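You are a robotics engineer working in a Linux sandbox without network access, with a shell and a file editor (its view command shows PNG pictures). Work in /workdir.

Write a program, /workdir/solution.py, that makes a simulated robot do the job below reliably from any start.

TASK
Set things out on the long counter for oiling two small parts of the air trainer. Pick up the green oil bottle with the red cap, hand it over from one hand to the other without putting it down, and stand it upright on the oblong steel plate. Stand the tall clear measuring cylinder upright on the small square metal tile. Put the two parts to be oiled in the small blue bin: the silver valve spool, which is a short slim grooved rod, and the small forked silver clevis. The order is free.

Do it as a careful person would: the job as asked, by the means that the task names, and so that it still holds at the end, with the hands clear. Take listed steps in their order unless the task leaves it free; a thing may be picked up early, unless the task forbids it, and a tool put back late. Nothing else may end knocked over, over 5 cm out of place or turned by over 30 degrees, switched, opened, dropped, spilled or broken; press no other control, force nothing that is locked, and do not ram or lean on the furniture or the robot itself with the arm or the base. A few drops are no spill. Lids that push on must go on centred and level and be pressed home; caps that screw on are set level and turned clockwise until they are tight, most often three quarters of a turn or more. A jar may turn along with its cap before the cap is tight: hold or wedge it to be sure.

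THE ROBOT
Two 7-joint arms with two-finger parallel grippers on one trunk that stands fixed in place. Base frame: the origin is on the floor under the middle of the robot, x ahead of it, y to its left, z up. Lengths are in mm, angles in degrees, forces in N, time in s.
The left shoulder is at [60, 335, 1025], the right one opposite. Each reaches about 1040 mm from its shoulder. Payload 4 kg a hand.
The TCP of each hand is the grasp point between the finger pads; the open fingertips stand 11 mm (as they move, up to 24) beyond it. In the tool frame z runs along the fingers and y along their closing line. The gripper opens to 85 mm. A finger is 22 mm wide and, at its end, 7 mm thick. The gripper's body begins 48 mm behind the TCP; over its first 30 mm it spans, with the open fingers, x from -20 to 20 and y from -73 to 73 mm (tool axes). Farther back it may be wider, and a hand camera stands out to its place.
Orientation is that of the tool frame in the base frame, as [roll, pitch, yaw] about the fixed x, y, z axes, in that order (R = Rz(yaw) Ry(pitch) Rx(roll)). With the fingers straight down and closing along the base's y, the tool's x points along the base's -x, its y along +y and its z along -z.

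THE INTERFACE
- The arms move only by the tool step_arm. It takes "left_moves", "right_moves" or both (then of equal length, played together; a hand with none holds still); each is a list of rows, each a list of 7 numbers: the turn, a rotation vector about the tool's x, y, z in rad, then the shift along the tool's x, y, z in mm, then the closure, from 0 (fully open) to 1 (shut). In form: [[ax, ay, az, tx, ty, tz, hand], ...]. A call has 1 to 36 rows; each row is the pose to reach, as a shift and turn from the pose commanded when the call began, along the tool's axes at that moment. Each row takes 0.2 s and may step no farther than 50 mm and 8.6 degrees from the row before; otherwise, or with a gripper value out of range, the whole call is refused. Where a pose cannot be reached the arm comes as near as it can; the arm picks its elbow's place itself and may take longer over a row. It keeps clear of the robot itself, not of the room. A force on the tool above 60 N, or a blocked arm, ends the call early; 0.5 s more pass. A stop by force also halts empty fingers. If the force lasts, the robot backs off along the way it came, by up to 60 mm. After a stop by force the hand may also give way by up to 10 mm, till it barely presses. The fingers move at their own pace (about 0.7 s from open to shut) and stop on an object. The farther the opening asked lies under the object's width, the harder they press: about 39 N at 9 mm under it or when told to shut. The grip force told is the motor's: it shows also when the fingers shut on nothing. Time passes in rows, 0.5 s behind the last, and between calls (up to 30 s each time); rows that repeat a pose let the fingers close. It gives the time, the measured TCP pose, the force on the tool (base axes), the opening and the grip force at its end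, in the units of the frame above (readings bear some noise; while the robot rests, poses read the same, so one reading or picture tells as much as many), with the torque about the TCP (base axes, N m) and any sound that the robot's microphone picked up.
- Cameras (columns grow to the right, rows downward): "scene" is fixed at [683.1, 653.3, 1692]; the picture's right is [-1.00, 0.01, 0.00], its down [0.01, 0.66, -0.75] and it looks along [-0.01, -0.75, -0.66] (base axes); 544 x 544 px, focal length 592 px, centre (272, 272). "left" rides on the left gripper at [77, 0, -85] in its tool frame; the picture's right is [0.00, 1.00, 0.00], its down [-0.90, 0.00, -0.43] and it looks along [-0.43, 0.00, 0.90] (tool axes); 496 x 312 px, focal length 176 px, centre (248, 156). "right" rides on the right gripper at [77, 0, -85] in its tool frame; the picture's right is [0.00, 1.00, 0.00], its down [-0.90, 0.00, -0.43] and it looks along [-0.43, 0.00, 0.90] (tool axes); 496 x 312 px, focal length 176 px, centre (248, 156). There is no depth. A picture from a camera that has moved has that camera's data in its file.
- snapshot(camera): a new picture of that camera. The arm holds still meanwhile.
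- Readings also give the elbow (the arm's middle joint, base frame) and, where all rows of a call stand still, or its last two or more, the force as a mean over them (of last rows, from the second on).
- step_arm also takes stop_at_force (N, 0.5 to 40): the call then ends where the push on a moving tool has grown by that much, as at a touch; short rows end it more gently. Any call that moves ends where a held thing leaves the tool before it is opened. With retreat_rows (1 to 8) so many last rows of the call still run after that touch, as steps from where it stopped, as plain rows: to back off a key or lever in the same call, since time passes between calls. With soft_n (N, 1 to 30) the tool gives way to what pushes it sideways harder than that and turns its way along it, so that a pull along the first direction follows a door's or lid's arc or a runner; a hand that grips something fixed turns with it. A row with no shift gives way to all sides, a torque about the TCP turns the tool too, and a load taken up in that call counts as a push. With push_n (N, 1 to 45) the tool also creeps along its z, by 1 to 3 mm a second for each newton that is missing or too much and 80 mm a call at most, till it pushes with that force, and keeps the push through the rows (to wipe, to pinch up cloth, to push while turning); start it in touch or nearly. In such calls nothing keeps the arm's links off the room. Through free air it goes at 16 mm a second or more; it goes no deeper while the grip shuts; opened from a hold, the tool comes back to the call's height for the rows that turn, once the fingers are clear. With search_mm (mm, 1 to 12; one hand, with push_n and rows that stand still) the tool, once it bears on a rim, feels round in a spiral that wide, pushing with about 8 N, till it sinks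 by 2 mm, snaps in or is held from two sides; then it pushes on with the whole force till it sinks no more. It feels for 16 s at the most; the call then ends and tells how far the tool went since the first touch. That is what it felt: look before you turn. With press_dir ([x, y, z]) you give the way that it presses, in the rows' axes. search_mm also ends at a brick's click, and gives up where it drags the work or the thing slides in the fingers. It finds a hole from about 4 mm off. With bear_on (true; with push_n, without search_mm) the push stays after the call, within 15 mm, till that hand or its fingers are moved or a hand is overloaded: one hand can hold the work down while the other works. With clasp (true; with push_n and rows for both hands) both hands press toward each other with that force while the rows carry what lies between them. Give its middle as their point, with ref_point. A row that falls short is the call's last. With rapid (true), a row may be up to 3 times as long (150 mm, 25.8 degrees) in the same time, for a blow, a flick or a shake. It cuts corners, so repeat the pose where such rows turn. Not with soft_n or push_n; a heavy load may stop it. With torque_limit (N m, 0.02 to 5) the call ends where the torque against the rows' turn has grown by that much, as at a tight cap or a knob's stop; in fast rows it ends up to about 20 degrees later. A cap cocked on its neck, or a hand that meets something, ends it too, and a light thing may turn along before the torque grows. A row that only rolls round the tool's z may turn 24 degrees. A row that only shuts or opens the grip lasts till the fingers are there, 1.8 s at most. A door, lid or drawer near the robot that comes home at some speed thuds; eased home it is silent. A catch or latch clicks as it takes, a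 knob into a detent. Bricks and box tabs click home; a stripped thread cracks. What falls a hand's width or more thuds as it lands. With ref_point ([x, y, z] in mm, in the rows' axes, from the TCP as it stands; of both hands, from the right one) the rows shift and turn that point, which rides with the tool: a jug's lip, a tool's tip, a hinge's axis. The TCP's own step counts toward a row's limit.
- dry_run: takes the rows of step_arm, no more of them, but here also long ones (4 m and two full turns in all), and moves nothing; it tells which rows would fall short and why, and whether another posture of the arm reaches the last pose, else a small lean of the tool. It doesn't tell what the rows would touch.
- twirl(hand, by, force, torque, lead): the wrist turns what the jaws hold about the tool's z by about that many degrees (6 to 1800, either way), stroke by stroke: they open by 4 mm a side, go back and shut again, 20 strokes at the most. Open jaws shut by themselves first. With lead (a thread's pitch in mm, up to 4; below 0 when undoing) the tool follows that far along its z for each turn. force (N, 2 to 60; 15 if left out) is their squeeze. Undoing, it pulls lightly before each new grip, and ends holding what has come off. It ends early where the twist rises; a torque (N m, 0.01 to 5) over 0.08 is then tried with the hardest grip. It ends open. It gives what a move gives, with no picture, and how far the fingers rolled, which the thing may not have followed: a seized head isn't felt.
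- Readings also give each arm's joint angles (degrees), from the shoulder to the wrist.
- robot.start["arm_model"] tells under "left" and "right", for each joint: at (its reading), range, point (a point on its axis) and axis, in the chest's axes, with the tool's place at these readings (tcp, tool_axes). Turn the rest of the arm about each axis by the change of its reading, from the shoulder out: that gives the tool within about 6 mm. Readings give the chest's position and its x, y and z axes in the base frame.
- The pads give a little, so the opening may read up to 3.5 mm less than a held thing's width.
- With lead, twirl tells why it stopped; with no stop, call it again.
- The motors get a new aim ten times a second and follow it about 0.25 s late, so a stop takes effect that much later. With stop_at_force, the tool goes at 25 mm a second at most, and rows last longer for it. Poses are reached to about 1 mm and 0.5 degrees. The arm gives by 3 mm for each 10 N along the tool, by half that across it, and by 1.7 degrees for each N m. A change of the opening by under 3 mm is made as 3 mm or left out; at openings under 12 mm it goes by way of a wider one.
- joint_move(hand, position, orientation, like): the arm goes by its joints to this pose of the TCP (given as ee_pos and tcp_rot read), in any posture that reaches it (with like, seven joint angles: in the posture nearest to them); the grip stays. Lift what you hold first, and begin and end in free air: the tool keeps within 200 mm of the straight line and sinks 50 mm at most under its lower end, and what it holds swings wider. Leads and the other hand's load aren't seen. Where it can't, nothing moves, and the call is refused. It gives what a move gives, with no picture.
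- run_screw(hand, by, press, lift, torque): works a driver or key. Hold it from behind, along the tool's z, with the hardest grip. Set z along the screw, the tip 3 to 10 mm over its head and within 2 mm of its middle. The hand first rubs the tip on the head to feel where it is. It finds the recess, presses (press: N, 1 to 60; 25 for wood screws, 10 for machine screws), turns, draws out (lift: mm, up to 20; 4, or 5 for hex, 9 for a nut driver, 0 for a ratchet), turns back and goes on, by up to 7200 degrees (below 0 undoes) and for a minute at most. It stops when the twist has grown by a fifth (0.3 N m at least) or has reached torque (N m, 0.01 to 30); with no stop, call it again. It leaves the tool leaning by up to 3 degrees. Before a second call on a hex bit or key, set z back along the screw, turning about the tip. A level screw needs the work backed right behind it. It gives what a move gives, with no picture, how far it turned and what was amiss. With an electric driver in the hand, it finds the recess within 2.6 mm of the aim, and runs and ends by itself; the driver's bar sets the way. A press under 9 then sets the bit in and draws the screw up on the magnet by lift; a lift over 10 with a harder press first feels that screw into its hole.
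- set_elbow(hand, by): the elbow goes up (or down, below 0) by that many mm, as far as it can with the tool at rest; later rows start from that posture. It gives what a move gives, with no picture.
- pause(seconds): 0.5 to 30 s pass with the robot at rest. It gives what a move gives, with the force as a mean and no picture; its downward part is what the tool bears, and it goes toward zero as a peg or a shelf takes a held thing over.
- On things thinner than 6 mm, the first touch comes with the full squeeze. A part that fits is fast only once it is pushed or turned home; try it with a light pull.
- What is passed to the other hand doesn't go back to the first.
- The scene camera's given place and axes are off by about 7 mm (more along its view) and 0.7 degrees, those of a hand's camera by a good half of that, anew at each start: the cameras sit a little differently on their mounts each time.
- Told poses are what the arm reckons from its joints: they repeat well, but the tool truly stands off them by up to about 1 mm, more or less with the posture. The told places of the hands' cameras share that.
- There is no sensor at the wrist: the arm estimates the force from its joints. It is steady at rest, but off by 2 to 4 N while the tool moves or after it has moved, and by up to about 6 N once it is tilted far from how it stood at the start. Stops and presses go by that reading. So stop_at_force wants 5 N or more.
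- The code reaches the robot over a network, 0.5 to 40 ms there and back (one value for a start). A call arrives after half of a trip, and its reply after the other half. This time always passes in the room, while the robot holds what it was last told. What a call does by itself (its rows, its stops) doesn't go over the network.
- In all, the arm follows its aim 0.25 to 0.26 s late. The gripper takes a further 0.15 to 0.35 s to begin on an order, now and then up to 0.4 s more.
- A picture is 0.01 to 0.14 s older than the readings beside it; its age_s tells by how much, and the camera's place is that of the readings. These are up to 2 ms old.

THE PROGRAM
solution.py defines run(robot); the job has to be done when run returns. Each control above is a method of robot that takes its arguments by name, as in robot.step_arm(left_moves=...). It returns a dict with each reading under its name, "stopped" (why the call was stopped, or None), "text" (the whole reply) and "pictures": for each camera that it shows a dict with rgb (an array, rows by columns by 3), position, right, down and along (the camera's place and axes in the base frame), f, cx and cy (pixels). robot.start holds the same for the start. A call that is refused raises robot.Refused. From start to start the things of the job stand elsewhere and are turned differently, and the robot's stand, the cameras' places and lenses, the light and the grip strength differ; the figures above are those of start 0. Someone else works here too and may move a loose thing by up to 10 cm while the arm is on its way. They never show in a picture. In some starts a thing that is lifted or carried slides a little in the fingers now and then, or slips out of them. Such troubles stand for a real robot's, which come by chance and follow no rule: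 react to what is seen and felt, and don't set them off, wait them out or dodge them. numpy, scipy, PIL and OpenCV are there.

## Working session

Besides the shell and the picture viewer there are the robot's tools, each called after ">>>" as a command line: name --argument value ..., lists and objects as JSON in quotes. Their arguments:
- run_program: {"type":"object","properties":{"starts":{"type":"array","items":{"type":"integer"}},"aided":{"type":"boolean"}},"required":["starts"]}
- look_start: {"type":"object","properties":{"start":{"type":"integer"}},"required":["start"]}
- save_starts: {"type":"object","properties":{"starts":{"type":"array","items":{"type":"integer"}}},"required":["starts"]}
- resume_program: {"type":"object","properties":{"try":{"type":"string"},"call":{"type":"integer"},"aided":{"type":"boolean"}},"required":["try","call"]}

Start 0 reads:
t: 0.0
left_ee_pos: [437.6, 140.5, 1113.0]
left_tcp_rot: [-180.0, 0.0, -180.0]
left_contact_force: [0.0, 0.0, 0.0]
left_moment: [0.0, 0.0, 0.0]
left_opening: 85.1
left_grasp_force: 0.1
left_joint angles: [5.3, 17.4, -30.3, 75.9, 8.7, 89.0, 145.3]
left_elbow: [183.0, 325.0, 1427.0]
right_ee_pos: [271.4, -609.1, 1198.8]
right_tcp_rot: [-180.0, 0.0, -180.0]
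right_contact_force: [0.0, 0.0, 0.0]
right_moment: [0.0, 0.0, 0.0]
right_opening: 85.1
right_grasp_force: 0.1
right_joint angles: [-42.0, 5.6, 12.9, 72.7, -1.3, 101.9, -125.4]
right_elbow: [88.2, -361.9, 1442.8]
chest position: [-0.1, -0.1, 1024.8]
chest axes: [[1.0, 0.0, 0.0], [0.0, 1.0, 0.0], [0.0, 0.0, 1.0]]
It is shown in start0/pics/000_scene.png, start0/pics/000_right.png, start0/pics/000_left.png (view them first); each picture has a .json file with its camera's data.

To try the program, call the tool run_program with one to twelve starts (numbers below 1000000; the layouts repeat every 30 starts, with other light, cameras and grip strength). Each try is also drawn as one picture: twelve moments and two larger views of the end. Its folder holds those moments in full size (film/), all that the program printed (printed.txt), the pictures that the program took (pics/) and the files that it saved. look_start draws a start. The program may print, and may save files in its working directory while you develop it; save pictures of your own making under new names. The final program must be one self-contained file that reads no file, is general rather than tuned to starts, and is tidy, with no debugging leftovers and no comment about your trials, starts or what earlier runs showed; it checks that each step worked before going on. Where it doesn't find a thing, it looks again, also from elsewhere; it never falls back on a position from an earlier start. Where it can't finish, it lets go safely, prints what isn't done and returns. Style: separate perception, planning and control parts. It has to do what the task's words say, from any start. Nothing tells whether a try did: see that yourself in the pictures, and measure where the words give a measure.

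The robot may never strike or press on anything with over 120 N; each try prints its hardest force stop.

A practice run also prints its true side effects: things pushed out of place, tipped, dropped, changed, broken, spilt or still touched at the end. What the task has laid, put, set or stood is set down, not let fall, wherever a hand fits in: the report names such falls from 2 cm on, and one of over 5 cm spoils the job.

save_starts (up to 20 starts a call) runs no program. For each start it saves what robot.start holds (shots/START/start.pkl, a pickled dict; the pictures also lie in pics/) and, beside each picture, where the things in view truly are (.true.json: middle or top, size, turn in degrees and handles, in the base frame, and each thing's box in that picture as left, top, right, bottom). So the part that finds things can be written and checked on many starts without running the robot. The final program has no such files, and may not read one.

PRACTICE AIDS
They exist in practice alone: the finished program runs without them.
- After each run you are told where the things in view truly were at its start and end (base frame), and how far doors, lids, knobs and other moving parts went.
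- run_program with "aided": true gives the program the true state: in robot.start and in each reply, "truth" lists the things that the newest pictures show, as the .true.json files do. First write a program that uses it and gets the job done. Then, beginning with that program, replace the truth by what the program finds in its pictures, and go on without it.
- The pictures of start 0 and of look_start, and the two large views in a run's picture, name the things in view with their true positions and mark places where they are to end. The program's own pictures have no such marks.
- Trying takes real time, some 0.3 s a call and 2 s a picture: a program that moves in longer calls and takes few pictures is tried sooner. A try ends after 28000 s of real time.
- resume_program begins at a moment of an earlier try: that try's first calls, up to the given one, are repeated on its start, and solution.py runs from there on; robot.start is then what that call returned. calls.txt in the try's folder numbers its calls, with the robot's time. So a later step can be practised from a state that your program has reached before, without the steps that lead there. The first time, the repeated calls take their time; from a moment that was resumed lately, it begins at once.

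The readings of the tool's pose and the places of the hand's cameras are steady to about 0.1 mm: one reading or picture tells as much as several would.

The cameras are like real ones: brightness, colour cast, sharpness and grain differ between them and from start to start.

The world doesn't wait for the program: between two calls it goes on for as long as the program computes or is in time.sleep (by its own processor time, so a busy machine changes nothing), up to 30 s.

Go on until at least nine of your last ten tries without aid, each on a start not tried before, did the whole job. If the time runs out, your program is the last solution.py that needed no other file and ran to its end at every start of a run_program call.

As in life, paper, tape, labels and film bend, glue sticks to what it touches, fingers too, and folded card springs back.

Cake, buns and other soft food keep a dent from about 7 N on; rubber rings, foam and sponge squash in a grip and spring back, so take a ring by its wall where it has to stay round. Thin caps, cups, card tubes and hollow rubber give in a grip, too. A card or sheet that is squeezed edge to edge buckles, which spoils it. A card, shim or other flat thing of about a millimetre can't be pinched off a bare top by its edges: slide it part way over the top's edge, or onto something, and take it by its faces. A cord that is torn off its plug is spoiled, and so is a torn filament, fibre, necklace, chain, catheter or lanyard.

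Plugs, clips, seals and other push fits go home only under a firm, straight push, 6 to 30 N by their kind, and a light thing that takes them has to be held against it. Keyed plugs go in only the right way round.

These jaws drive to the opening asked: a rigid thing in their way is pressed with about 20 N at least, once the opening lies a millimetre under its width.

```bash
cd /workdir; ls -laR . | head -50; cat start0/pics/*.json; nproc; free -g; python3 -c "import numpy, scipy, cv2, PIL; print(numpy.__version__, scipy.__version__, cv2.__version__, PIL.__version__)"; python3 --version; pip list 2>/dev/null
```

```text
.:
total 16
drwxr-xr-x  4 agent agent 4096 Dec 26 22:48 .
drwxr-xr-x 22 root  root  4096 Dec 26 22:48 ..
drwxr-xr-x  2 agent agent 4096 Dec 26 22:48 pics
drwxr-xr-x  3 agent agent 4096 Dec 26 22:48 start0

./pics:
total 8
drwxr-xr-x 2 agent agent 4096 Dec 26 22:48 .
drwxr-xr-x 4 agent agent 4096 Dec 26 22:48 ..

./start0:
total 12
drwxr-xr-x 3 agent agent 4096 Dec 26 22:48 .
drwxr-xr-x 4 agent agent 4096 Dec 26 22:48 ..
drwxr-xr-x 2 agent agent 4096 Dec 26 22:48 pics

./start0/pics:
total 924
drwxr-xr-x 2 agent agent   4096 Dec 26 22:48 .
drwxr-xr-x 3 agent agent   4096 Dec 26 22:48 ..
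-rw-r--r-- 1 agent agent    194 Jan  1  1970 000_left.json
-rw-r--r-- 1 agent agent 208787 Jan  1  1970 000_left.png
-rw-r--r-- 1 agent agent    193 Jan  1  1970 000_right.json
-rw-r--r-- 1 agent agent 223123 Jan  1  1970 000_right.png
-rw-r--r-- 1 agent agent    193 Jan  1  1970 000_scene.json
-rw-r--r-- 1 agent agent 487841 Jan  1  1970 000_scene.png
{"position": [361.1, 140.3, 1197.3], "right": [0.0002, 1.0, -0.0006], "down": [0.9025, 0.0001, 0.4307], "along": [0.4307, -0.0007, -0.9025], "f": 176.0, "cx": 248.0, "cy": 156.0, "age_s": 0.037}{"position": [194.4, -608.2, 1283.6], "right": [-0.0003, 1.0, -0.0002], "down": [0.9025, 0.0004, 0.4306], "along": [0.4306, -0.0, -0.9025], "f": 176.0, "cx": 248.0, "cy": 156.0, "age_s": 0.038}{"position": [683.1, 653.3, 1692.0], "right": [-0.9999, 0.0134, 0.0], "down": [0.0089, 0.6634, -0.7482], "along": [-0.01, -0.7482, -0.6634], "f": 591.9, "cx": 272.0, "cy": 272.0, "age_s": 0.06}2
               total        used        free      shared  buff/cache   available
Mem:               3           0           3           0           0           3
Swap:              0           0           0
2.3.5 1.16.1 4.12.0 12.3.0
Python 3.13.15
```

View /workdir/start0/pics/000_scene.png

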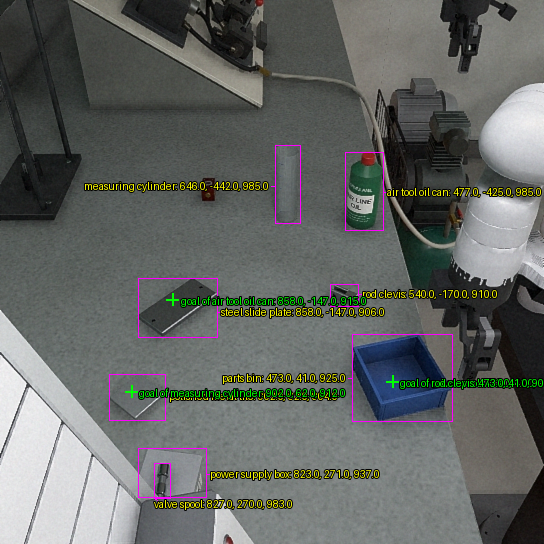

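View /workdir/start0/pics/000_left.png

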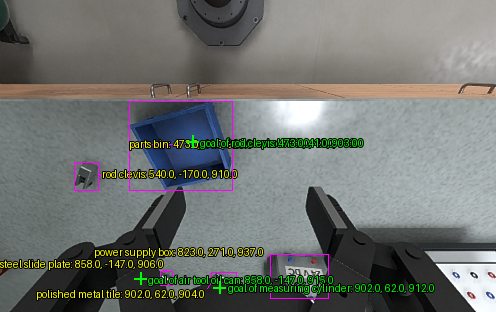

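View /workdir/start0/pics/000_right.png

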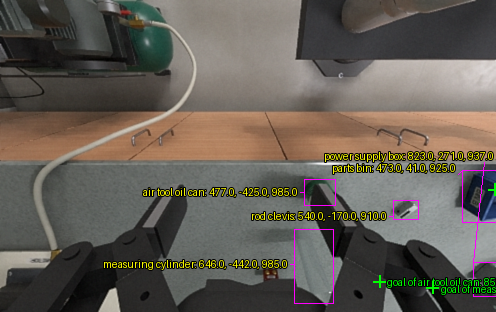

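>>> save_starts --starts '[0,1,2,3,4,5,6,7,8,9,10,11,12,13,14,15,16,17,18,19]'

```text
shots/0: start.pkl, pics/000_scene.true.json, pics/000_right.true.json, pics/000_left.true.json
shots/1: start.pkl, pics/000_scene.true.json, pics/000_right.true.json, pics/000_left.true.json
shots/2: start.pkl, pics/000_scene.true.json, pics/000_right.true.json, pics/000_left.true.json
shots/3: start.pkl, pics/000_scene.true.json, pics/000_right.true.json, pics/000_left.true.json
shots/4: start.pkl, pics/000_scene.true.json, pics/000_right.true.json, pics/000_left.true.json
shots/5: start.pkl, pics/000_scene.true.json, pics/000_right.true.json, pics/000_left.true.json
shots/6: start.pkl, pics/000_scene.true.json, pics/000_right.true.json, pics/000_left.true.json
shots/7: start.pkl, pics/000_scene.true.json, pics/000_right.true.json, pics/000_left.true.json
shots/8: start.pkl, pics/000_scene.true.json, pics/000_right.true.json, pics/000_left.true.json
shots/9: start.pkl, pics/000_scene.true.json, pics/000_right.true.json, pics/000_left.true.json
shots/10: start.pkl, pics/000_scene.true.json, pics/000_right.true.json, pics/000_left.true.json
shots/11: start.pkl, pics/000_scene.true.json, pics/000_right.true.json, pics/000_left.true.json
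shots/12: start.pkl, pics/000_scene.true.json, pics/000_right.true.json, pics/000_left.true.json
shots/13: start.pkl, pics/000_scene.true.json, pics/000_right.true.json, pics/000_left.true.json
shots/14: start.pkl, pics/000_scene.true.json, pics/000_right.true.json, pics/000_left.true.json
shots/15: start.pkl, pics/000_scene.true.json, pics/000_right.true.json, pics/000_left.true.json
shots/16: start.pkl, pics/000_scene.true.json, pics/000_right.true.json, pics/000_left.true.json
shots/17: start.pkl, pics/000_scene.true.json, pics/000_right.true.json, pics/000_left.true.json
shots/18: start.pkl, pics/000_scene.true.json, pics/000_right.true.json, pics/000_left.true.json
shots/19: start.pkl, pics/000_scene.true.json, pics/000_right.true.json, pics/000_left.true.json
```

```bash
cd /workdir; ls -R shots/0; cat shots/0/pics/000_scene.true.json; echo; python3 -c "
import pickle
d=pickle.load(open('shots/0/start.pkl','rb'))
for k,v in d.items():
    if k=='pictures':
        for c,p in v.items(): print(c,{a:(b if a!='rgb' else b.shape) for a,b in p.items()})
    else: print(k,v)
"
```

```text
shots/0:
pics
start.pkl

shots/0/pics:
000_left.json
000_left.png
000_left.true.json
000_right.json
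000_right.png
000_right.true.json
000_scene.json
000_scene.png
000_scene.true.json
{"time_s": 0.0, "things": [{"name": "air tool oil can", "centre": [477.0, -425.0, 985.0], "size": [67.0, 67.0, 170.0], "yaw": 146.0, "tilt": 0, "foot_top_z": [900.0, 1070.0], "box": [345, 152, 383, 230]}, {"name": "steel slide plate", "centre": [858.0, -147.0, 906.0], "size": [140.0, 70.0, 12.0], "yaw": -132.0, "tilt": 0, "foot_top_z": [900.0, 912.0], "box": [138, 278, 217, 337]}, {"name": "measuring cylinder", "centre": [646.0, -442.0, 985.0], "size": [52.0, 51.0, 170.0], "yaw": 151.0, "tilt": 0, "foot_top_z": [900.0, 1070.0], "box": [275, 145, 300, 223]}, {"name": "polished metal tile", "centre": [902.0, 62.0, 904.0], "size": [64.0, 64.0, 9.0], "yaw": -130.0, "tilt": 0, "foot_top_z": [900.0, 909.0], "box": [109, 374, 165, 420]}, {"name": "valve spool", "centre": [827.0, 270.0, 983.0], "size": [70.0, 16.0, 16.0], "yaw": -90.0, "tilt": 0, "foot_top_z": [975.0, 991.0], "box": [154, 463, 170, 498]}, {"name": "bin blue", "top": [473.0, 41.0, 903.0], "size": [105.0, 105.0], "yaw": 14.0}, {"name": "rod clevis", "centre": [540.0, -170.0, 910.0], "size": [51.0, 20.0, 20.0], "yaw": -34.0, "tilt": 0, "foot_top_z": [900.0, 920.0], "box": [330, 284, 358, 306]}, {"name": "parts bin", "centre": [473.0, 41.0, 925.0], "size": [120.0, 120.0, 50.0], "yaw": 14.0, "tilt": 0, "foot_top_z": [900.0, 950.0], "box": [352, 334, 452, 421]}, {"name": "power supply box", "centre": [823.0, 271.0, 937.0], "size": [130.0, 88.0, 75.0], "yaw": -98.0, "tilt": 0, "foot_top_z": [900.0, 975.0], "box": [138, 448, 206, 497]}]}
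stopped None
text t: 0.0
left_ee_pos: [437.6, 140.5, 1113.0]
left_tcp_rot: [-180.0, 0.0, -180.0]
left_contact_force: [0.0, 0.0, 0.0]
left_moment: [0.0, 0.0, 0.0]
left_opening: 85.1
left_grasp_force: 0.1
left_joint angles: [5.3, 17.4, -30.3, 75.9, 8.7, 89.0, 145.3]
left_elbow: [183.0, 325.0, 1427.0]
right_ee_pos: [271.4, -609.1, 1198.8]
right_tcp_rot: [-180.0, 0.0, -180.0]
right_contact_force: [0.0, 0.0, 0.0]
right_moment: [0.0, 0.0, 0.0]
right_opening: 85.1
right_grasp_force: 0.1
right_joint angles: [-42.0, 5.6, 12.9, 72.7, -1.3, 101.9, -125.4]
right_elbow: [88.2, -361.9, 1442.8]
chest position: [-0.1, -0.1, 1024.8]
chest axes: [[1.0, 0.0, 0.0], [0.0, 1.0, 0.0], [0.0, 0.0, 1.0]]
t 0.0
left_ee_pos [437.6, 140.5, 1113.0]
left_tcp_rot [-180.0, 0.0, -180.0]
left_contact_force [0.0, 0.0, 0.0]
left_moment [0.0, 0.0, 0.0]
left_opening 85.1
left_grasp_force 0.1
left_joint angles [5.3, 17.4, -30.3, 75.9, 8.7, 89.0, 145.3]
left_elbow [183.0, 325.0, 1427.0]
right_ee_pos [271.4, -609.1, 1198.8]
right_tcp_rot [-180.0, 0.0, -180.0]
right_contact_force [0.0, 0.0, 0.0]
right_moment [0.0, 0.0, 0.0]
right_opening 85.1
right_grasp_force 0.1
right_joint angles [-42.0, 5.6, 12.9, 72.7, -1.3, 101.9, -125.4]
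right_elbow [88.2, -361.9, 1442.8]
chest position [-0.1, -0.1, 1024.8]
chest axes [[1.0, 0.0, 0.0], [0.0, 1.0, 0.0], [0.0, 0.0, 1.0]]
scene {'position': array([ 683.1,  653.3, 1692. ]), 'right': array([-0.9999,  0.0134,  0.    ]), 'down': array([ 0.0089,  0.6634, -0.7482]), 'along': array([-0.01  , -0.7482, -0.6634]), 'f': 591.9, 'cx': 272.0, 'cy': 272.0, 'age_s': 0.06, 'rgb': (544, 544, 3)}
right {'position': array([ 194.4, -608.2, 1283.6]), 'right': array([-3.e-04,  1.e+00, -2.e-04]), 'down': array([9.025e-01, 4.000e-04, 4.306e-01]), 'along': array([ 0.4306, -0.    , -0.9025]), 'f': 176.0, 'cx': 248.0, 'cy': 156.0, 'age_s': 0.038, 'rgb': (312, 496, 3)}
left {'position': array([ 361.1,  140.3, 1197.3]), 'right': array([ 2.e-04,  1.e+00, -6.e-04]), 'down': array([9.025e-01, 1.000e-04, 4.307e-01]), 'along': array([ 4.307e-01, -7.000e-04, -9.025e-01]), 'f': 176.0, 'cx': 248.0, 'cy': 156.0, 'age_s': 0.037, 'rgb': (312, 496, 3)}
arm_model {'left': {'at': [5.32, 17.43, -30.35, 75.89, 8.67, 88.96, 145.34], 'range': [[-175.0, 175.0], [-126.0, 126.0], [-175.0, 175.0], [2.0, 145.0], [-175.0, 175.0], [-117.0, 117.0], [-175.0, 175.0]], 'point': [[60.0, 330.0, -128.4], [60.5, 335.3, 0.0], [123.8, 335.9, 200.7], [183.0, 324.8, 402.4], [350.9, 201.1, 399.6], [437.9, 140.7, 397.7], [437.7, 140.5, 230.2]], 'axis': [[0.0, 0.0, -1.0], [0.0926, 0.9957, 0.0], [0.2983, -0.0278, 0.9541], [0.5599, 0.8146, -0.1513], [0.8224, -0.5686, -0.0181], [0.5687, 0.8225, -0.0006], [-0.0003, -0.0005, -1.0]], 'slides': [False, False, False, False, False, False, False], 'tcp': [437.7, 140.4, 88.2], 'tool_axes': [[-1.0, 0.0, 0.0003], [0.0, 1.0, -0.0005], [-0.0003, -0.0005, -1.0]]}, 'right': {'at': [-42.0, 5.56, 12.86, 72.66, -1.25, 101.93, -125.43], 'range': [[-175.0, 175.0], [-126.0, 126.0], [-175.0, 175.0],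 [2.0, 145.0], [-175.0, 175.0], [-117.0, 117.0], [-175.0, 175.0]], 'point': [[60.0, -330.0, -128.4], [56.4, -334.0, 0.0], [67.3, -352.4, 209.4], [87.6, -362.3, 418.6], [211.1, -524.8, 461.5], [271.4, -609.1, 483.4], [271.5, -609.0, 316.0]], 'axis': [[0.0, 0.0, 1.0], [0.6692, 0.7431, 0.0], [-0.072, 0.0648, -0.9953], [0.817, 0.5763, -0.0216], [-0.5676, 0.797, -0.2065], [0.8146, 0.5801, -0.0001], [0.0002, -0.0001, 1.0]], 'slides': [False, False, False, False, False, False, False], 'tcp': [271.5, -609.0, 173.9], 'tool_axes': [[-1.0, -0.0005, 0.0002], [-0.0005, 1.0, 0.0001], [-0.0002, 0.0001, -1.0]]}}
```

```bash
cd /workdir; mkdir -p dev; cat > dev/montage.py <<'E'
import sys, numpy as np
from PIL import Image, ImageDraw
def montage(files, out, cols, scale=1.0, labels=None):
    ims=[Image.open(f).convert('RGB') if isinstance(f,str) else Image.fromarray(f) for f in files]
    ims=[i.resize((int(i.width*scale),int(i.height*scale)),Image.LANCZOS) for i in ims]
    w=max(i.width for i in ims);h=max(i.height for i in ims)
    rows=(len(ims)+cols-1)//cols
    M=Image.new('RGB',(w*cols,h*rows))
    for k,i in enumerate(ims):
        if labels: ImageDraw.Draw(i).text((3,3),str(labels[k]),fill=(255,255,0))
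        M.paste(i,((k%cols)*w,(k//cols)*h))
    M.save(out)
E
cd dev; python3 -c "
from montage import *
montage([f'../shots/{s}/pics/000_scene.png' for s in range(0,9)],'m0.png',3,1,list(range(9)))
montage([f'../shots/{s}/pics/000_scene.png' for s in range(9,18)],'m1.png',3,1,list(range(9,18)))
"
python3 -c "
import json,pickle
for s in range(20):
    d=pickle.load(open(f'../shots/{s}/start.pkl','rb'))
    print(s, d['left_ee_pos'],d['right_ee_pos'],d['scene']['position'] if 'scene' in d else d['pictures']['scene']['position'],d['chest position'])
    seen={}
    for c in ['scene','left','right']:
      for t in json.load(open(f'../shots/{s}/pics/000_{c}.true.json'))['things']:
        seen.setdefault(t['name'],t)
    for t in seen.values():
        if t['name']=='bin blue': continue
        print('   ',t['name'][:14].ljust(14),t.get('centre'),t['size'],t['yaw'],t.get('tilt'),t.get('foot_top_z'))
"
```

```text
0 [437.6, 140.5, 1113.0] [271.4, -609.1, 1198.8] [ 683.1  653.3 1692. ] [-0.1, -0.1, 1024.8]
    air tool oil c [477.0, -425.0, 985.0] [67.0, 67.0, 170.0] 146.0 0 [900.0, 1070.0]
    steel slide pl [858.0, -147.0, 906.0] [140.0, 70.0, 12.0] -132.0 0 [900.0, 912.0]
    measuring cyli [646.0, -442.0, 985.0] [52.0, 51.0, 170.0] 151.0 0 [900.0, 1070.0]
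    polished metal [902.0, 62.0, 904.0] [64.0, 64.0, 9.0] -130.0 0 [900.0, 909.0]
    valve spool    [827.0, 270.0, 983.0] [70.0, 16.0, 16.0] -90.0 0 [975.0, 991.0]
    rod clevis     [540.0, -170.0, 910.0] [51.0, 20.0, 20.0] -34.0 0 [900.0, 920.0]
    parts bin      [473.0, 41.0, 925.0] [120.0, 120.0, 50.0] 14.0 0 [900.0, 950.0]
    power supply b [823.0, 271.0, 937.0] [130.0, 88.0, 75.0] -98.0 0 [900.0, 975.0]
1 [332.1, 176.3, 1185.3] [313.7, -570.5, 1181.1] [1237.8 -697.5 1647.4] [-0.0, 0.2, 1024.8]
    air tool oil c [774.0, -285.0, 985.0] [67.0, 67.0, 170.0] -71.0 0 [900.0, 1070.0]
    steel slide pl [883.0, -119.0, 906.0] [140.0, 70.0, 12.0] 22.0 0 [900.0, 912.0]
    measuring cyli [606.0, 44.0, 985.0] [52.0, 51.0, 170.0] 35.0 0 [900.0, 1070.0]
    polished metal [856.0, 67.0, 904.0] [64.0, 64.0, 9.0] 80.0 0 [900.0, 909.0]
    valve spool    [879.0, 320.0, 983.0] [70.0, 16.0, 16.0] -90.0 0 [975.0, 991.0]
    rod clevis     [607.0, -262.0, 910.0] [51.0, 20.0, 20.0] -138.0 0 [900.0, 920.0]
2 [452.6, 80.8, 1113.2] [413.8, -352.4, 1151.2] [1331.7  -33.7 1792.9] [0.1, -0.1, 1024.8]
    air tool oil c [857.0, -612.0, 985.0] [67.0, 67.0, 170.0] 74.0 0 [900.0, 1070.0]
    steel slide pl [945.0, -418.0, 906.0] [140.0, 70.0, 12.0] 38.0 0 [900.0, 912.0]
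    measuring cyli [736.0, -249.0, 985.0] [52.0, 51.0, 170.0] 36.0 0 [900.0, 1070.0]
    polished metal [835.0, -234.0, 904.0] [64.0, 64.0, 9.0] 58.0 0 [900.0, 909.0]
    valve spool    [902.0, 270.0, 983.0] [70.0, 16.0, 16.0] -90.0 0 [975.0, 991.0]
    rod clevis     [584.0, -104.0, 910.0] [51.0, 20.0, 20.0] -122.0 0 [900.0, 920.0]
    parts bin      [649.0, 178.0, 925.0] [120.0, 120.0, 50.0] 100.0 0 [900.0, 950.0]
3 [368.0, 79.6, 1142.7] [336.4, -313.9, 1220.2] [ 665.2  858.2 1811.2] [0.1, -0.0, 1024.6]
    air tool oil c [494.0, -510.0, 985.0] [67.0, 67.0, 170.0] 101.0 0 [900.0, 1070.0]
    steel slide pl [736.0, -282.0, 906.0] [140.0, 70.0, 12.0] -66.0 0 [900.0, 912.0]
    measuring cyli [694.0, -413.0, 985.0] [52.0, 51.0, 170.0] 49.0 0 [900.0, 1070.0]
    polished metal [871.0, -58.0, 904.0] [64.0, 64.0, 9.0] -85.0 0 [900.0, 909.0]
    valve spool    [780.0, 189.0, 983.0] [70.0, 16.0, 16.0] -90.0 0 [975.0, 991.0]
    rod clevis     [543.0, -280.0, 910.0] [51.0, 20.0, 20.0] -36.0 0 [900.0, 920.0]
    parts bin      [592.0, 115.0, 925.0] [120.0, 120.0, 50.0] 20.0 0 [900.0, 950.0]
4 [421.1, 184.1, 1113.1] [347.1, -145.8, 1182.3] [ 501.  -912.3 1579.3] [0.2, -0.0, 1024.7]
    air tool oil c [563.0, -516.0, 985.0] [67.0, 67.0, 170.0] 12.0 0 [900.0, 1070.0]
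    steel slide pl [765.0, -349.0, 906.0] [140.0, 70.0, 12.0] 122.0 0 [900.0, 912.0]
    measuring cyli [508.0, -18.0, 985.0] [52.0, 51.0, 170.0] 150.0 0 [900.0, 1070.0]
    polished metal [880.0, -7.0, 904.0] [64.0, 64.0, 9.0] -112.0 0 [900.0, 909.0]
    valve spool    [860.0, 320.0, 983.0] [70.0, 16.0, 16.0] -90.0 0 [975.0, 991.0]
    rod clevis     [775.0, 77.0, 910.0] [51.0, 20.0, 20.0] -100.0 0 [900.0, 920.0]
    parts bin      [639.0, 173.0, 925.0] [120.0, 120.0, 50.0] 126.0 0 [900.0, 950.0]Traceback (most recent call last):
  File "<string>", line 12, in <module>
    print('   ',t['name'][:14].ljust(14),t.get('centre'),t['size'],t['yaw'],t.get('tilt'),t.get('foot_top_z'))
                                                         ~^^^^^^^^
KeyError: 'size'
```

View /workdir/dev/m0.png

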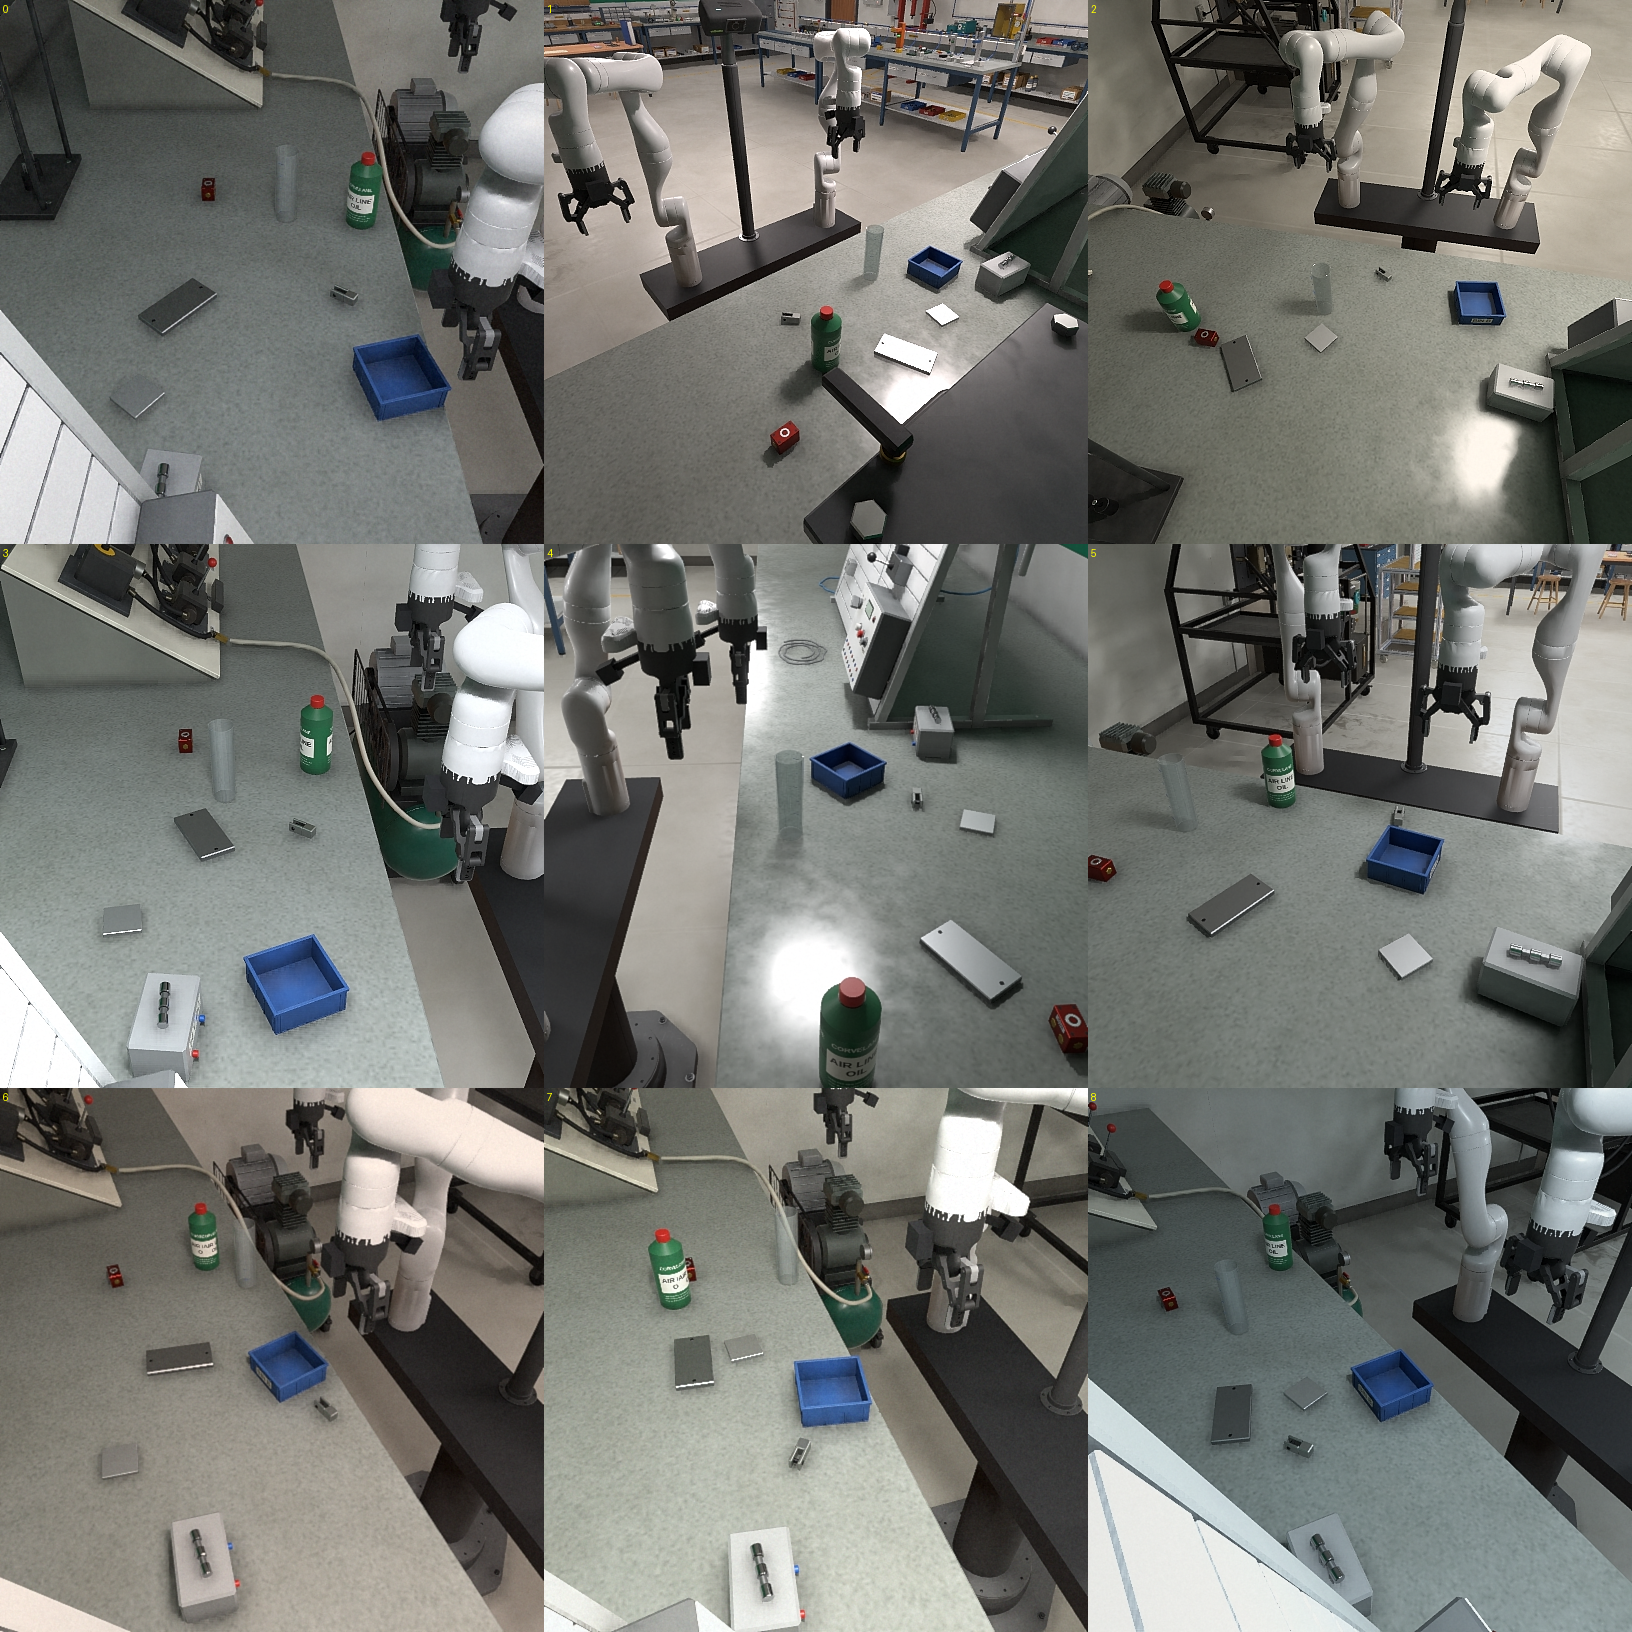

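```bash
cd /workdir/dev; cat > truth.py <<'E'
import json,pickle,glob,os
def load(s):
    d=pickle.load(open(f'/workdir/shots/{s}/start.pkl','rb'))
    seen={}
    for c in ['scene','left','right']:
      for t in json.load(open(f'/workdir/shots/{s}/pics/000_{c}.true.json'))['things']:
        seen.setdefault(t['name'],t)
    return d,seen
E
python3 -c "
from truth import *
names=set()
for s in range(20):
    d,seen=load(s)
    names|=set(seen)
    short={'air tool oil can':'oil','steel slide plate':'plate','measuring cylinder':'cyl','polished metal tile':'tile','valve spool':'spool','rod clevis':'clevis','parts bin':'bin','power supply box':'psu'}
    print(s,' '.join(f\"{short[n]}({seen[n]['centre'][0]:.0f},{seen[n]['centre'][1]:.0f},{seen[n]['centre'][2]:.0f};{seen[n]['yaw']:.0f})\" if n in seen and 'centre' in seen[n] else short[n]+'?' for n in short))
    for n in seen:
        if n not in short and n!='bin blue': print('    ',seen[n])
print(names)
"
```

```text
0 oil(477,-425,985;146) plate(858,-147,906;-132) cyl(646,-442,985;151) tile(902,62,904;-130) spool(827,270,983;-90) clevis(540,-170,910;-34) bin(473,41,925;14) psu(823,271,937;-98)
1 oil(774,-285,985;-71) plate(883,-119,906;22) cyl(606,44,985;35) tile(856,67,904;80) spool(879,320,983;-90) clevis(607,-262,910;-138) bin? psu?
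2 oil(857,-612,985;74) plate(945,-418,906;38) cyl(736,-249,985;36) tile(835,-234,904;58) spool(902,270,983;-90) clevis(584,-104,910;-122) bin(649,178,925;100) psu?
3 oil(494,-510,985;101) plate(736,-282,906;-66) cyl(694,-413,985;49) tile(871,-58,904;-85) spool(780,189,983;-90) clevis(543,-280,910;-36) bin(592,115,925;20) psu?
4 oil(563,-516,985;12) plate(765,-349,906;122) cyl(508,-18,985;150) tile(880,-7,904;-112) spool(860,320,983;-90) clevis(775,77,910;-100) bin(639,173,925;126) psu?
     {'name': 'counter reset button', 'centre': [703.0, 470.0, 1108.0], 'handles': [[697.0, 470.0, 1109.0]], 'moves': 'slides', 'axis': [0.96, 0.0, -0.29], 'now': -0.0, 'shut_open': [0.0, 5.0], 'box': [316, 94, 322, 102]}
     {'name': 'relay box stop button', 'centre': [703.0, 525.0, 1108.0], 'handles': [[697.0, 525.0, 1109.0]], 'moves': 'slides', 'axis': [0.96, 0.0, -0.29], 'now': -0.0, 'shut_open': [0.0, 5.0], 'box': [313, 86, 319, 94]}
5 oil(481,-211,985;128) plate(821,-142,906;-23) cyl(640,-366,985;56) tile(832,184,904;-128) spool(832,370,983;-90) clevis(463,76,910;-169) bin(620,130,925;175) psu?
6 oil(545,-572,985;-22) plate(701,-252,906;170) cyl(475,-455,985;160) tile(867,-40,904;-99) spool(780,217,983;-90) clevis(468,-8,910;-74) bin(499,-129,925;101) psu?
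7 oil(710,-389,985;22) plate(699,-172,906;85) cyl(452,-401,985;15) tile(599,-185,904;-87) spool(670,320,983;-90) clevis(563,104,910;53) bin(476,-3,925;-99) psu(666,320,937;-98)
8 oil(516,-622,985;129) plate(829,-177,906;-115) cyl(720,-420,985;112) tile(685,-150,904;104) spool(830,203,983;-90) clevis(758,-35,910;-57) bin(536,-64,925;87) psu?
9 oil(633,-407,985;45) plate(897,-154,906;149) cyl(503,-158,985;126) tile(636,-3,904;-132) spool(707,320,983;-90) clevis(540,-27,910;20) bin(572,153,925;-96) psu?
10 oil(794,-535,985;-152) plate(833,-169,906;12) cyl(552,-162,985;170) tile(696,-79,904;-93) spool(880,270,983;-90) clevis(707,-318,910;-28) bin(584,86,925;157) psu?
11 oil(698,-484,985;2) plate(888,63,906;82) cyl(524,-334,985;-85) tile(789,-173,904;-141) spool(930,320,983;-90) clevis(640,-135,910;-47) bin(662,215,925;-145) psu?
     {'name': 'counter reset button', 'centre': [753.0, 470.0, 1108.0], 'handles': [[747.0, 470.0, 1109.0]], 'moves': 'slides', 'axis': [0.96, 0.0, -0.29], 'now': -0.0, 'shut_open': [0.0, 5.0], 'box': [122, 527, 138, 544]}
12 oil(489,-401,985;-20) plate(835,-37,906;141) cyl(508,-97,985;-42) tile(681,25,904;70) spool(780,208,983;-90) clevis(660,-238,910;-73) bin(480,157,925;-37) psu?
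13 oil(643,-292,985;-6) plate(746,-81,906;-19) cyl(556,-356,985;174) tile(843,55,904;162) spool(905,320,983;-90) clevis(465,-17,910;-83) bin(456,120,925;0) psu?
14 oil(460,-188,985;24) plate(866,-238,906;68) cyl(680,-330,985;-35) tile(834,30,904;13) spool(728,320,983;-90) clevis(518,106,910;81) bin(660,150,925;-28) psu?
15 oil(659,-400,985;-89) plate(855,-279,906;134) cyl(696,-232,985;-45) tile(537,51,904;13) spool(780,191,983;-90) clevis(543,-206,910;133) bin? psu?
16 oil(456,-273,985;18) plate(888,-71,906;-132) cyl(628,-194,985;55) tile(512,59,904;-62) spool(780,324,983;-90) clevis(688,81,910;107) bin(577,267,925;-163) psu?
17 oil(878,-279,985;-65) plate(894,74,906;151) cyl(639,-152,985;99) tile(665,-61,904;-68) spool(820,370,983;-90) clevis(647,65,910;-88) bin(461,68,925;75) psu?
18 oil(738,-332,985;131) plate(649,-72,906;49) cyl(564,-379,985;-175) tile(800,-47,904;161) spool(701,270,983;-90) clevis(564,-189,910;107) bin(577,103,925;42) psu(697,271,937;-98)
19 oil(475,-435,985;-52) plate(739,-118,906;-175) cyl(710,-371,985;-70) tile(750,71,904;-46) spool(780,268,983;-90) clevis(582,-305,910;169) bin(554,-71,925;-86) psu(776,269,937;-98)
{'valve spool', 'rod clevis', 'bin blue', 'measuring cylinder', 'relay box stop button', 'steel slide plate', 'air tool oil can', 'counter reset button', 'power supply box', 'polished metal tile', 'parts bin'}
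```

View /workdir/dev/m1.png

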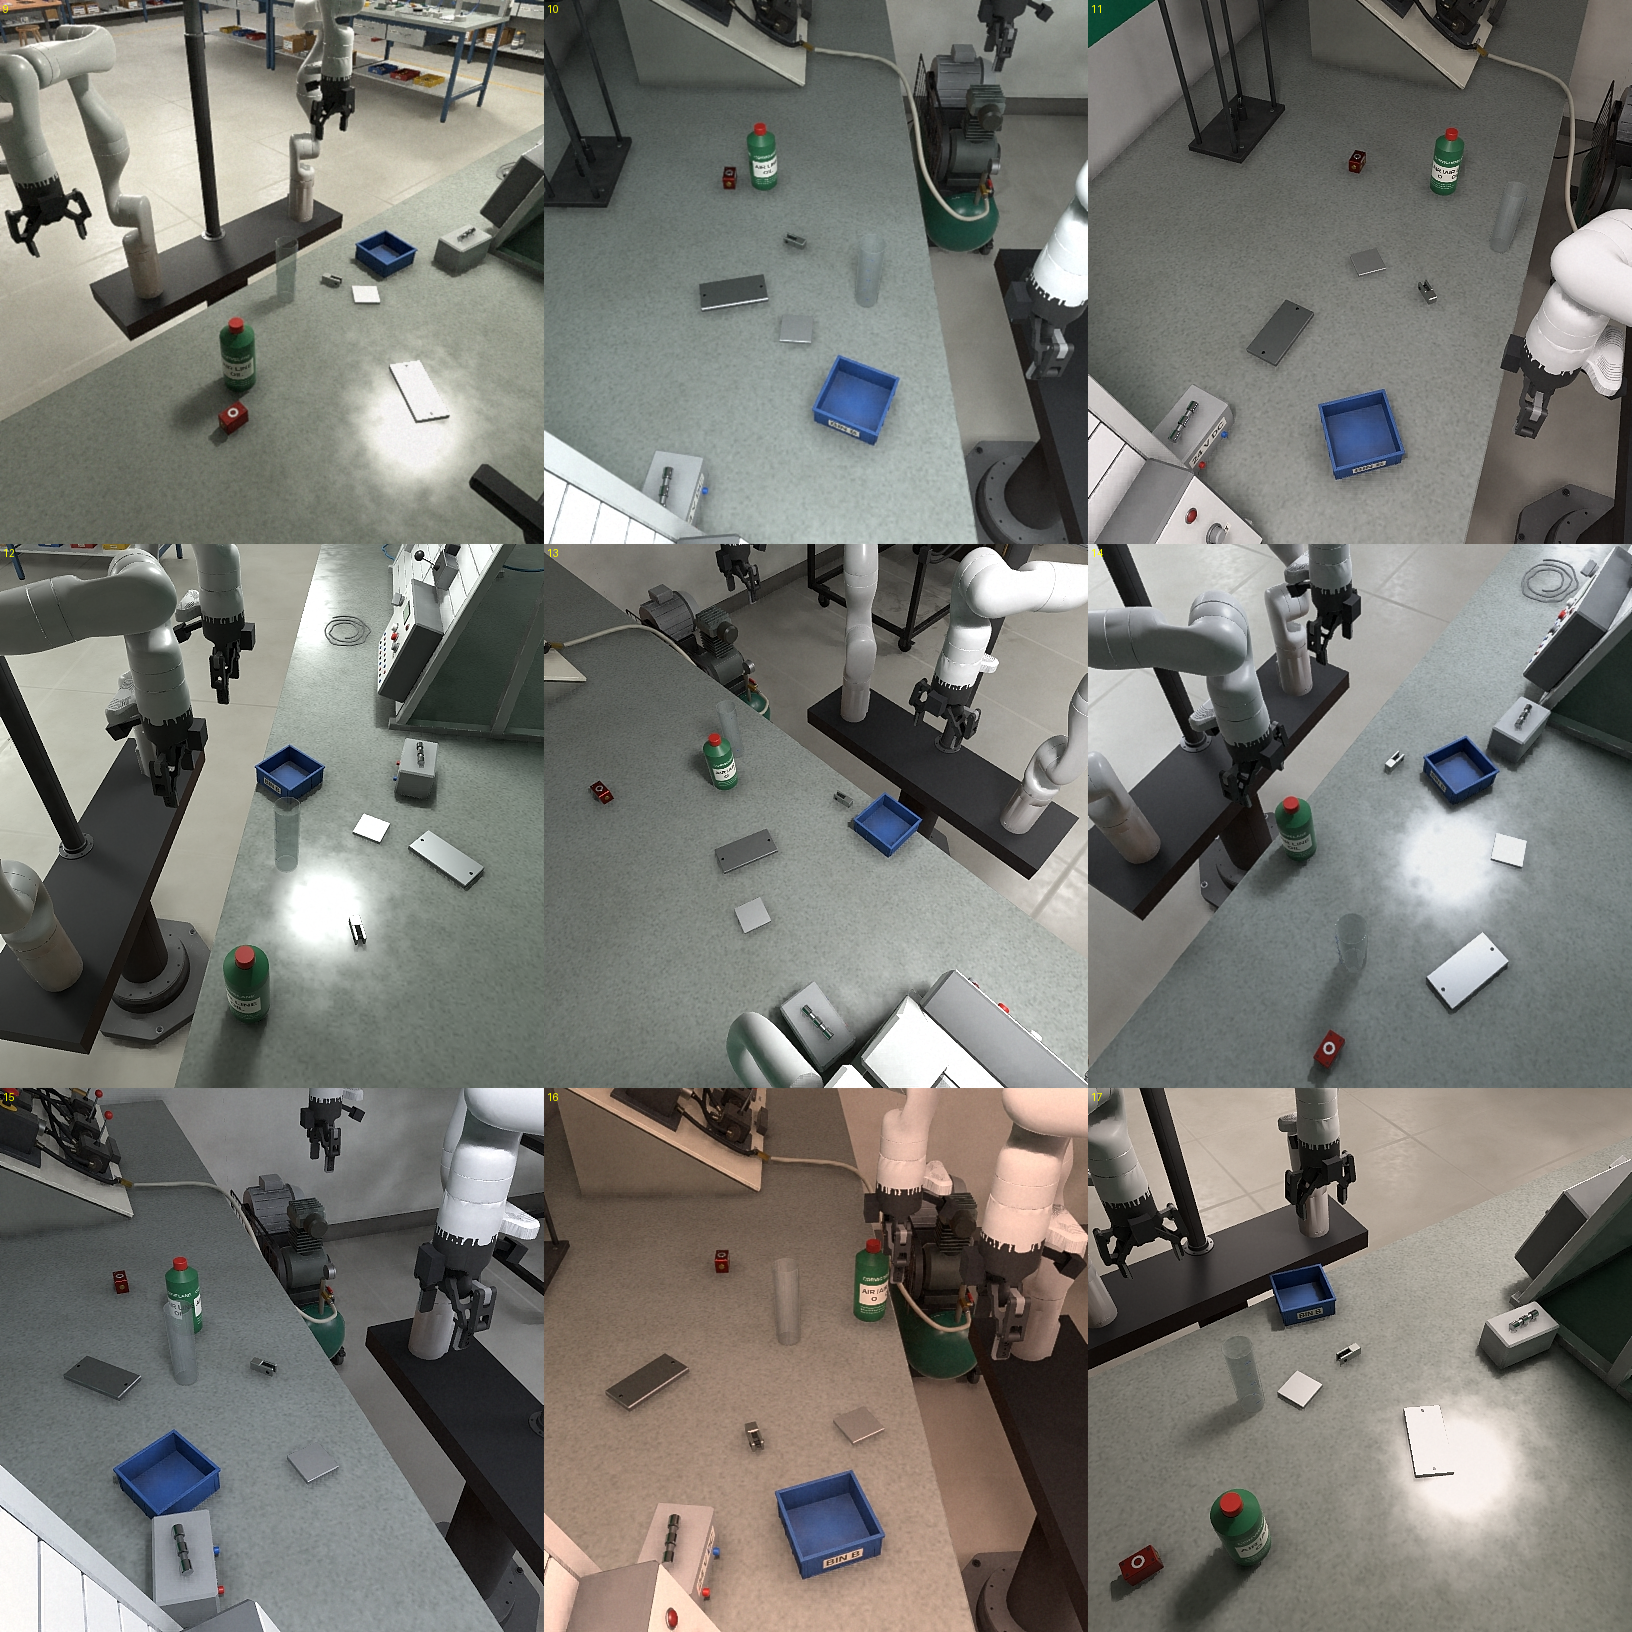

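```bash
cd /workdir/dev; python3 -c "
from montage import *
montage([f'../shots/{s}/pics/000_{c}.png' for s in (1,4,12) for c in ('left','right')],'m0.png',2,1.6)
from truth import *
for s in range(20):
    d,_=load(s)
    P=d.get('pictures',d)
    print(s,P['scene']['position'],P['scene']['f'],P['left']['f'],P['right']['f'],d['left_ee_pos'],d['right_ee_pos'],d['left_tcp_rot'],d['right_tcp_rot'])
print(d.keys())
"
```

```text
0 [ 683.1  653.3 1692. ] 591.9 176.0 176.0 [437.6, 140.5, 1113.0] [271.4, -609.1, 1198.8] [-180.0, 0.0, -180.0] [-180.0, 0.0, -180.0]
1 [1237.8 -697.5 1647.4] 395.1 176.0 176.0 [332.1, 176.3, 1185.3] [313.7, -570.5, 1181.1] [-180.0, 0.0, -180.0] [179.9, 0.0, 179.9]
2 [1331.7  -33.7 1792.9] 375.0 176.0 176.0 [452.6, 80.8, 1113.2] [413.8, -352.4, 1151.2] [180.0, 0.0, -180.0] [-179.8, 0.0, -179.9]
3 [ 665.2  858.2 1811.2] 747.3 176.0 176.0 [368.0, 79.6, 1142.7] [336.4, -313.9, 1220.2] [-180.0, 0.0, -180.0] [179.9, 0.0, 179.9]
4 [ 501.  -912.3 1579.3] 578.8 176.0 176.0 [421.1, 184.1, 1113.1] [347.1, -145.8, 1182.3] [-180.0, 0.0, -180.0] [180.0, 0.0, 179.9]
5 [1323.3  267.1 1540.9] 472.1 176.0 176.0 [430.0, 162.6, 1112.9] [348.7, -139.8, 1163.6] [180.0, 0.0, -180.0] [179.9, 0.1, 180.0]
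6 [ 800.6  563.2 1716.5] 528.3 176.0 176.0 [458.6, 24.6, 1191.7] [243.2, -625.9, 1112.8] [-180.0, -0.1, 180.0] [180.0, 0.0, -180.0]
7 [ 709.6  663.7 1637.9] 554.7 176.0 176.0 [361.4, 104.4, 1172.0] [270.6, -609.7, 1113.2] [-180.0, 0.1, 179.9] [-180.0, 0.0, 180.0]
8 [ 952.5  480.4 1626.4] 488.7 176.0 176.0 [367.7, 79.2, 1153.1] [344.3, -304.4, 1211.4] [180.0, 0.0, 179.9] [-179.9, 0.1, 179.9]
9 [1149.3 -766.8 1673.8] 457.1 176.0 176.0 [346.9, 146.4, 1210.5] [298.3, -585.7, 1161.0] [180.0, 0.0, 179.9] [180.0, 0.0, 180.0]
10 [ 649.4  553.  1814.3] 542.8 176.0 176.0 [357.2, 119.2, 1161.5] [269.1, -611.0, 1207.2] [179.9, 0.0, 180.0] [180.0, 0.0, 179.9]
11 [ 543.   579.2 1812.7] 538.7 176.0 176.0 [431.1, 160.0, 1113.0] [292.8, -589.4, 1113.2] [180.0, 0.0, -180.0] [180.0, 0.0, -180.0]
12 [ 592.4 -734.3 1706.5] 489.9 176.0 176.0 [367.0, 82.6, 1203.5] [338.0, -165.3, 1170.3] [-180.0, 0.0, 180.0] [180.0, 0.0, -180.0]
13 [1002.   409.6 1840.8] 433.8 176.0 176.0 [354.7, 125.7, 1183.4] [295.9, -582.2, 1178.2] [179.9, 0.0, 180.0] [179.9, 0.0, 180.0]
14 [ 832.5 -539.2 1809.3] 499.1 176.0 176.0 [354.2, 126.5, 1153.1] [413.4, -201.5, 1113.5] [180.0, 0.0, 180.0] [-179.9, 0.2, 179.7]
15 [ 783.   601.1 1636.7] 546.9 176.0 176.0 [367.6, 81.4, 1180.1] [265.7, -610.2, 1155.9] [-179.9, 0.0, 180.0] [180.0, 0.0, -179.8]
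16 [ 608.5  775.5 1639.7] 604.4 176.0 176.0 [351.1, 135.7, 1158.1] [443.2, -121.9, 1113.1] [179.9, 0.0, -179.9] [179.9, 0.0, -179.9]
17 [1188.5 -295.7 1711.9] 506.0 176.0 176.0 [436.2, 144.0, 1112.7] [414.9, -198.2, 1113.5] [-180.0, -0.1, 179.9] [179.9, 0.1, 179.9]
18 [ 859.9  505.9 1632. ] 528.9 176.0 176.0 [356.2, 122.0, 1177.7] [386.0, -250.4, 1181.9] [-180.0, 0.0, -180.0] [-179.9, 0.1, 179.9]
19 [ 742.4  900.5 1834.6] 747.3 176.0 176.0 [447.6, 104.2, 1112.8] [385.8, -250.3, 1150.6] [180.0, 0.0, 180.0] [180.0, 0.1, 180.0]
dict_keys(['stopped', 'text', 't', 'left_ee_pos', 'left_tcp_rot', 'left_contact_force', 'left_moment', 'left_opening', 'left_grasp_force', 'left_joint angles', 'left_elbow', 'right_ee_pos', 'right_tcp_rot', 'right_contact_force', 'right_moment', 'right_opening', 'right_grasp_force', 'right_joint angles', 'right_elbow', 'chest position', 'chest axes', 'pictures', 'arm_model'])
```

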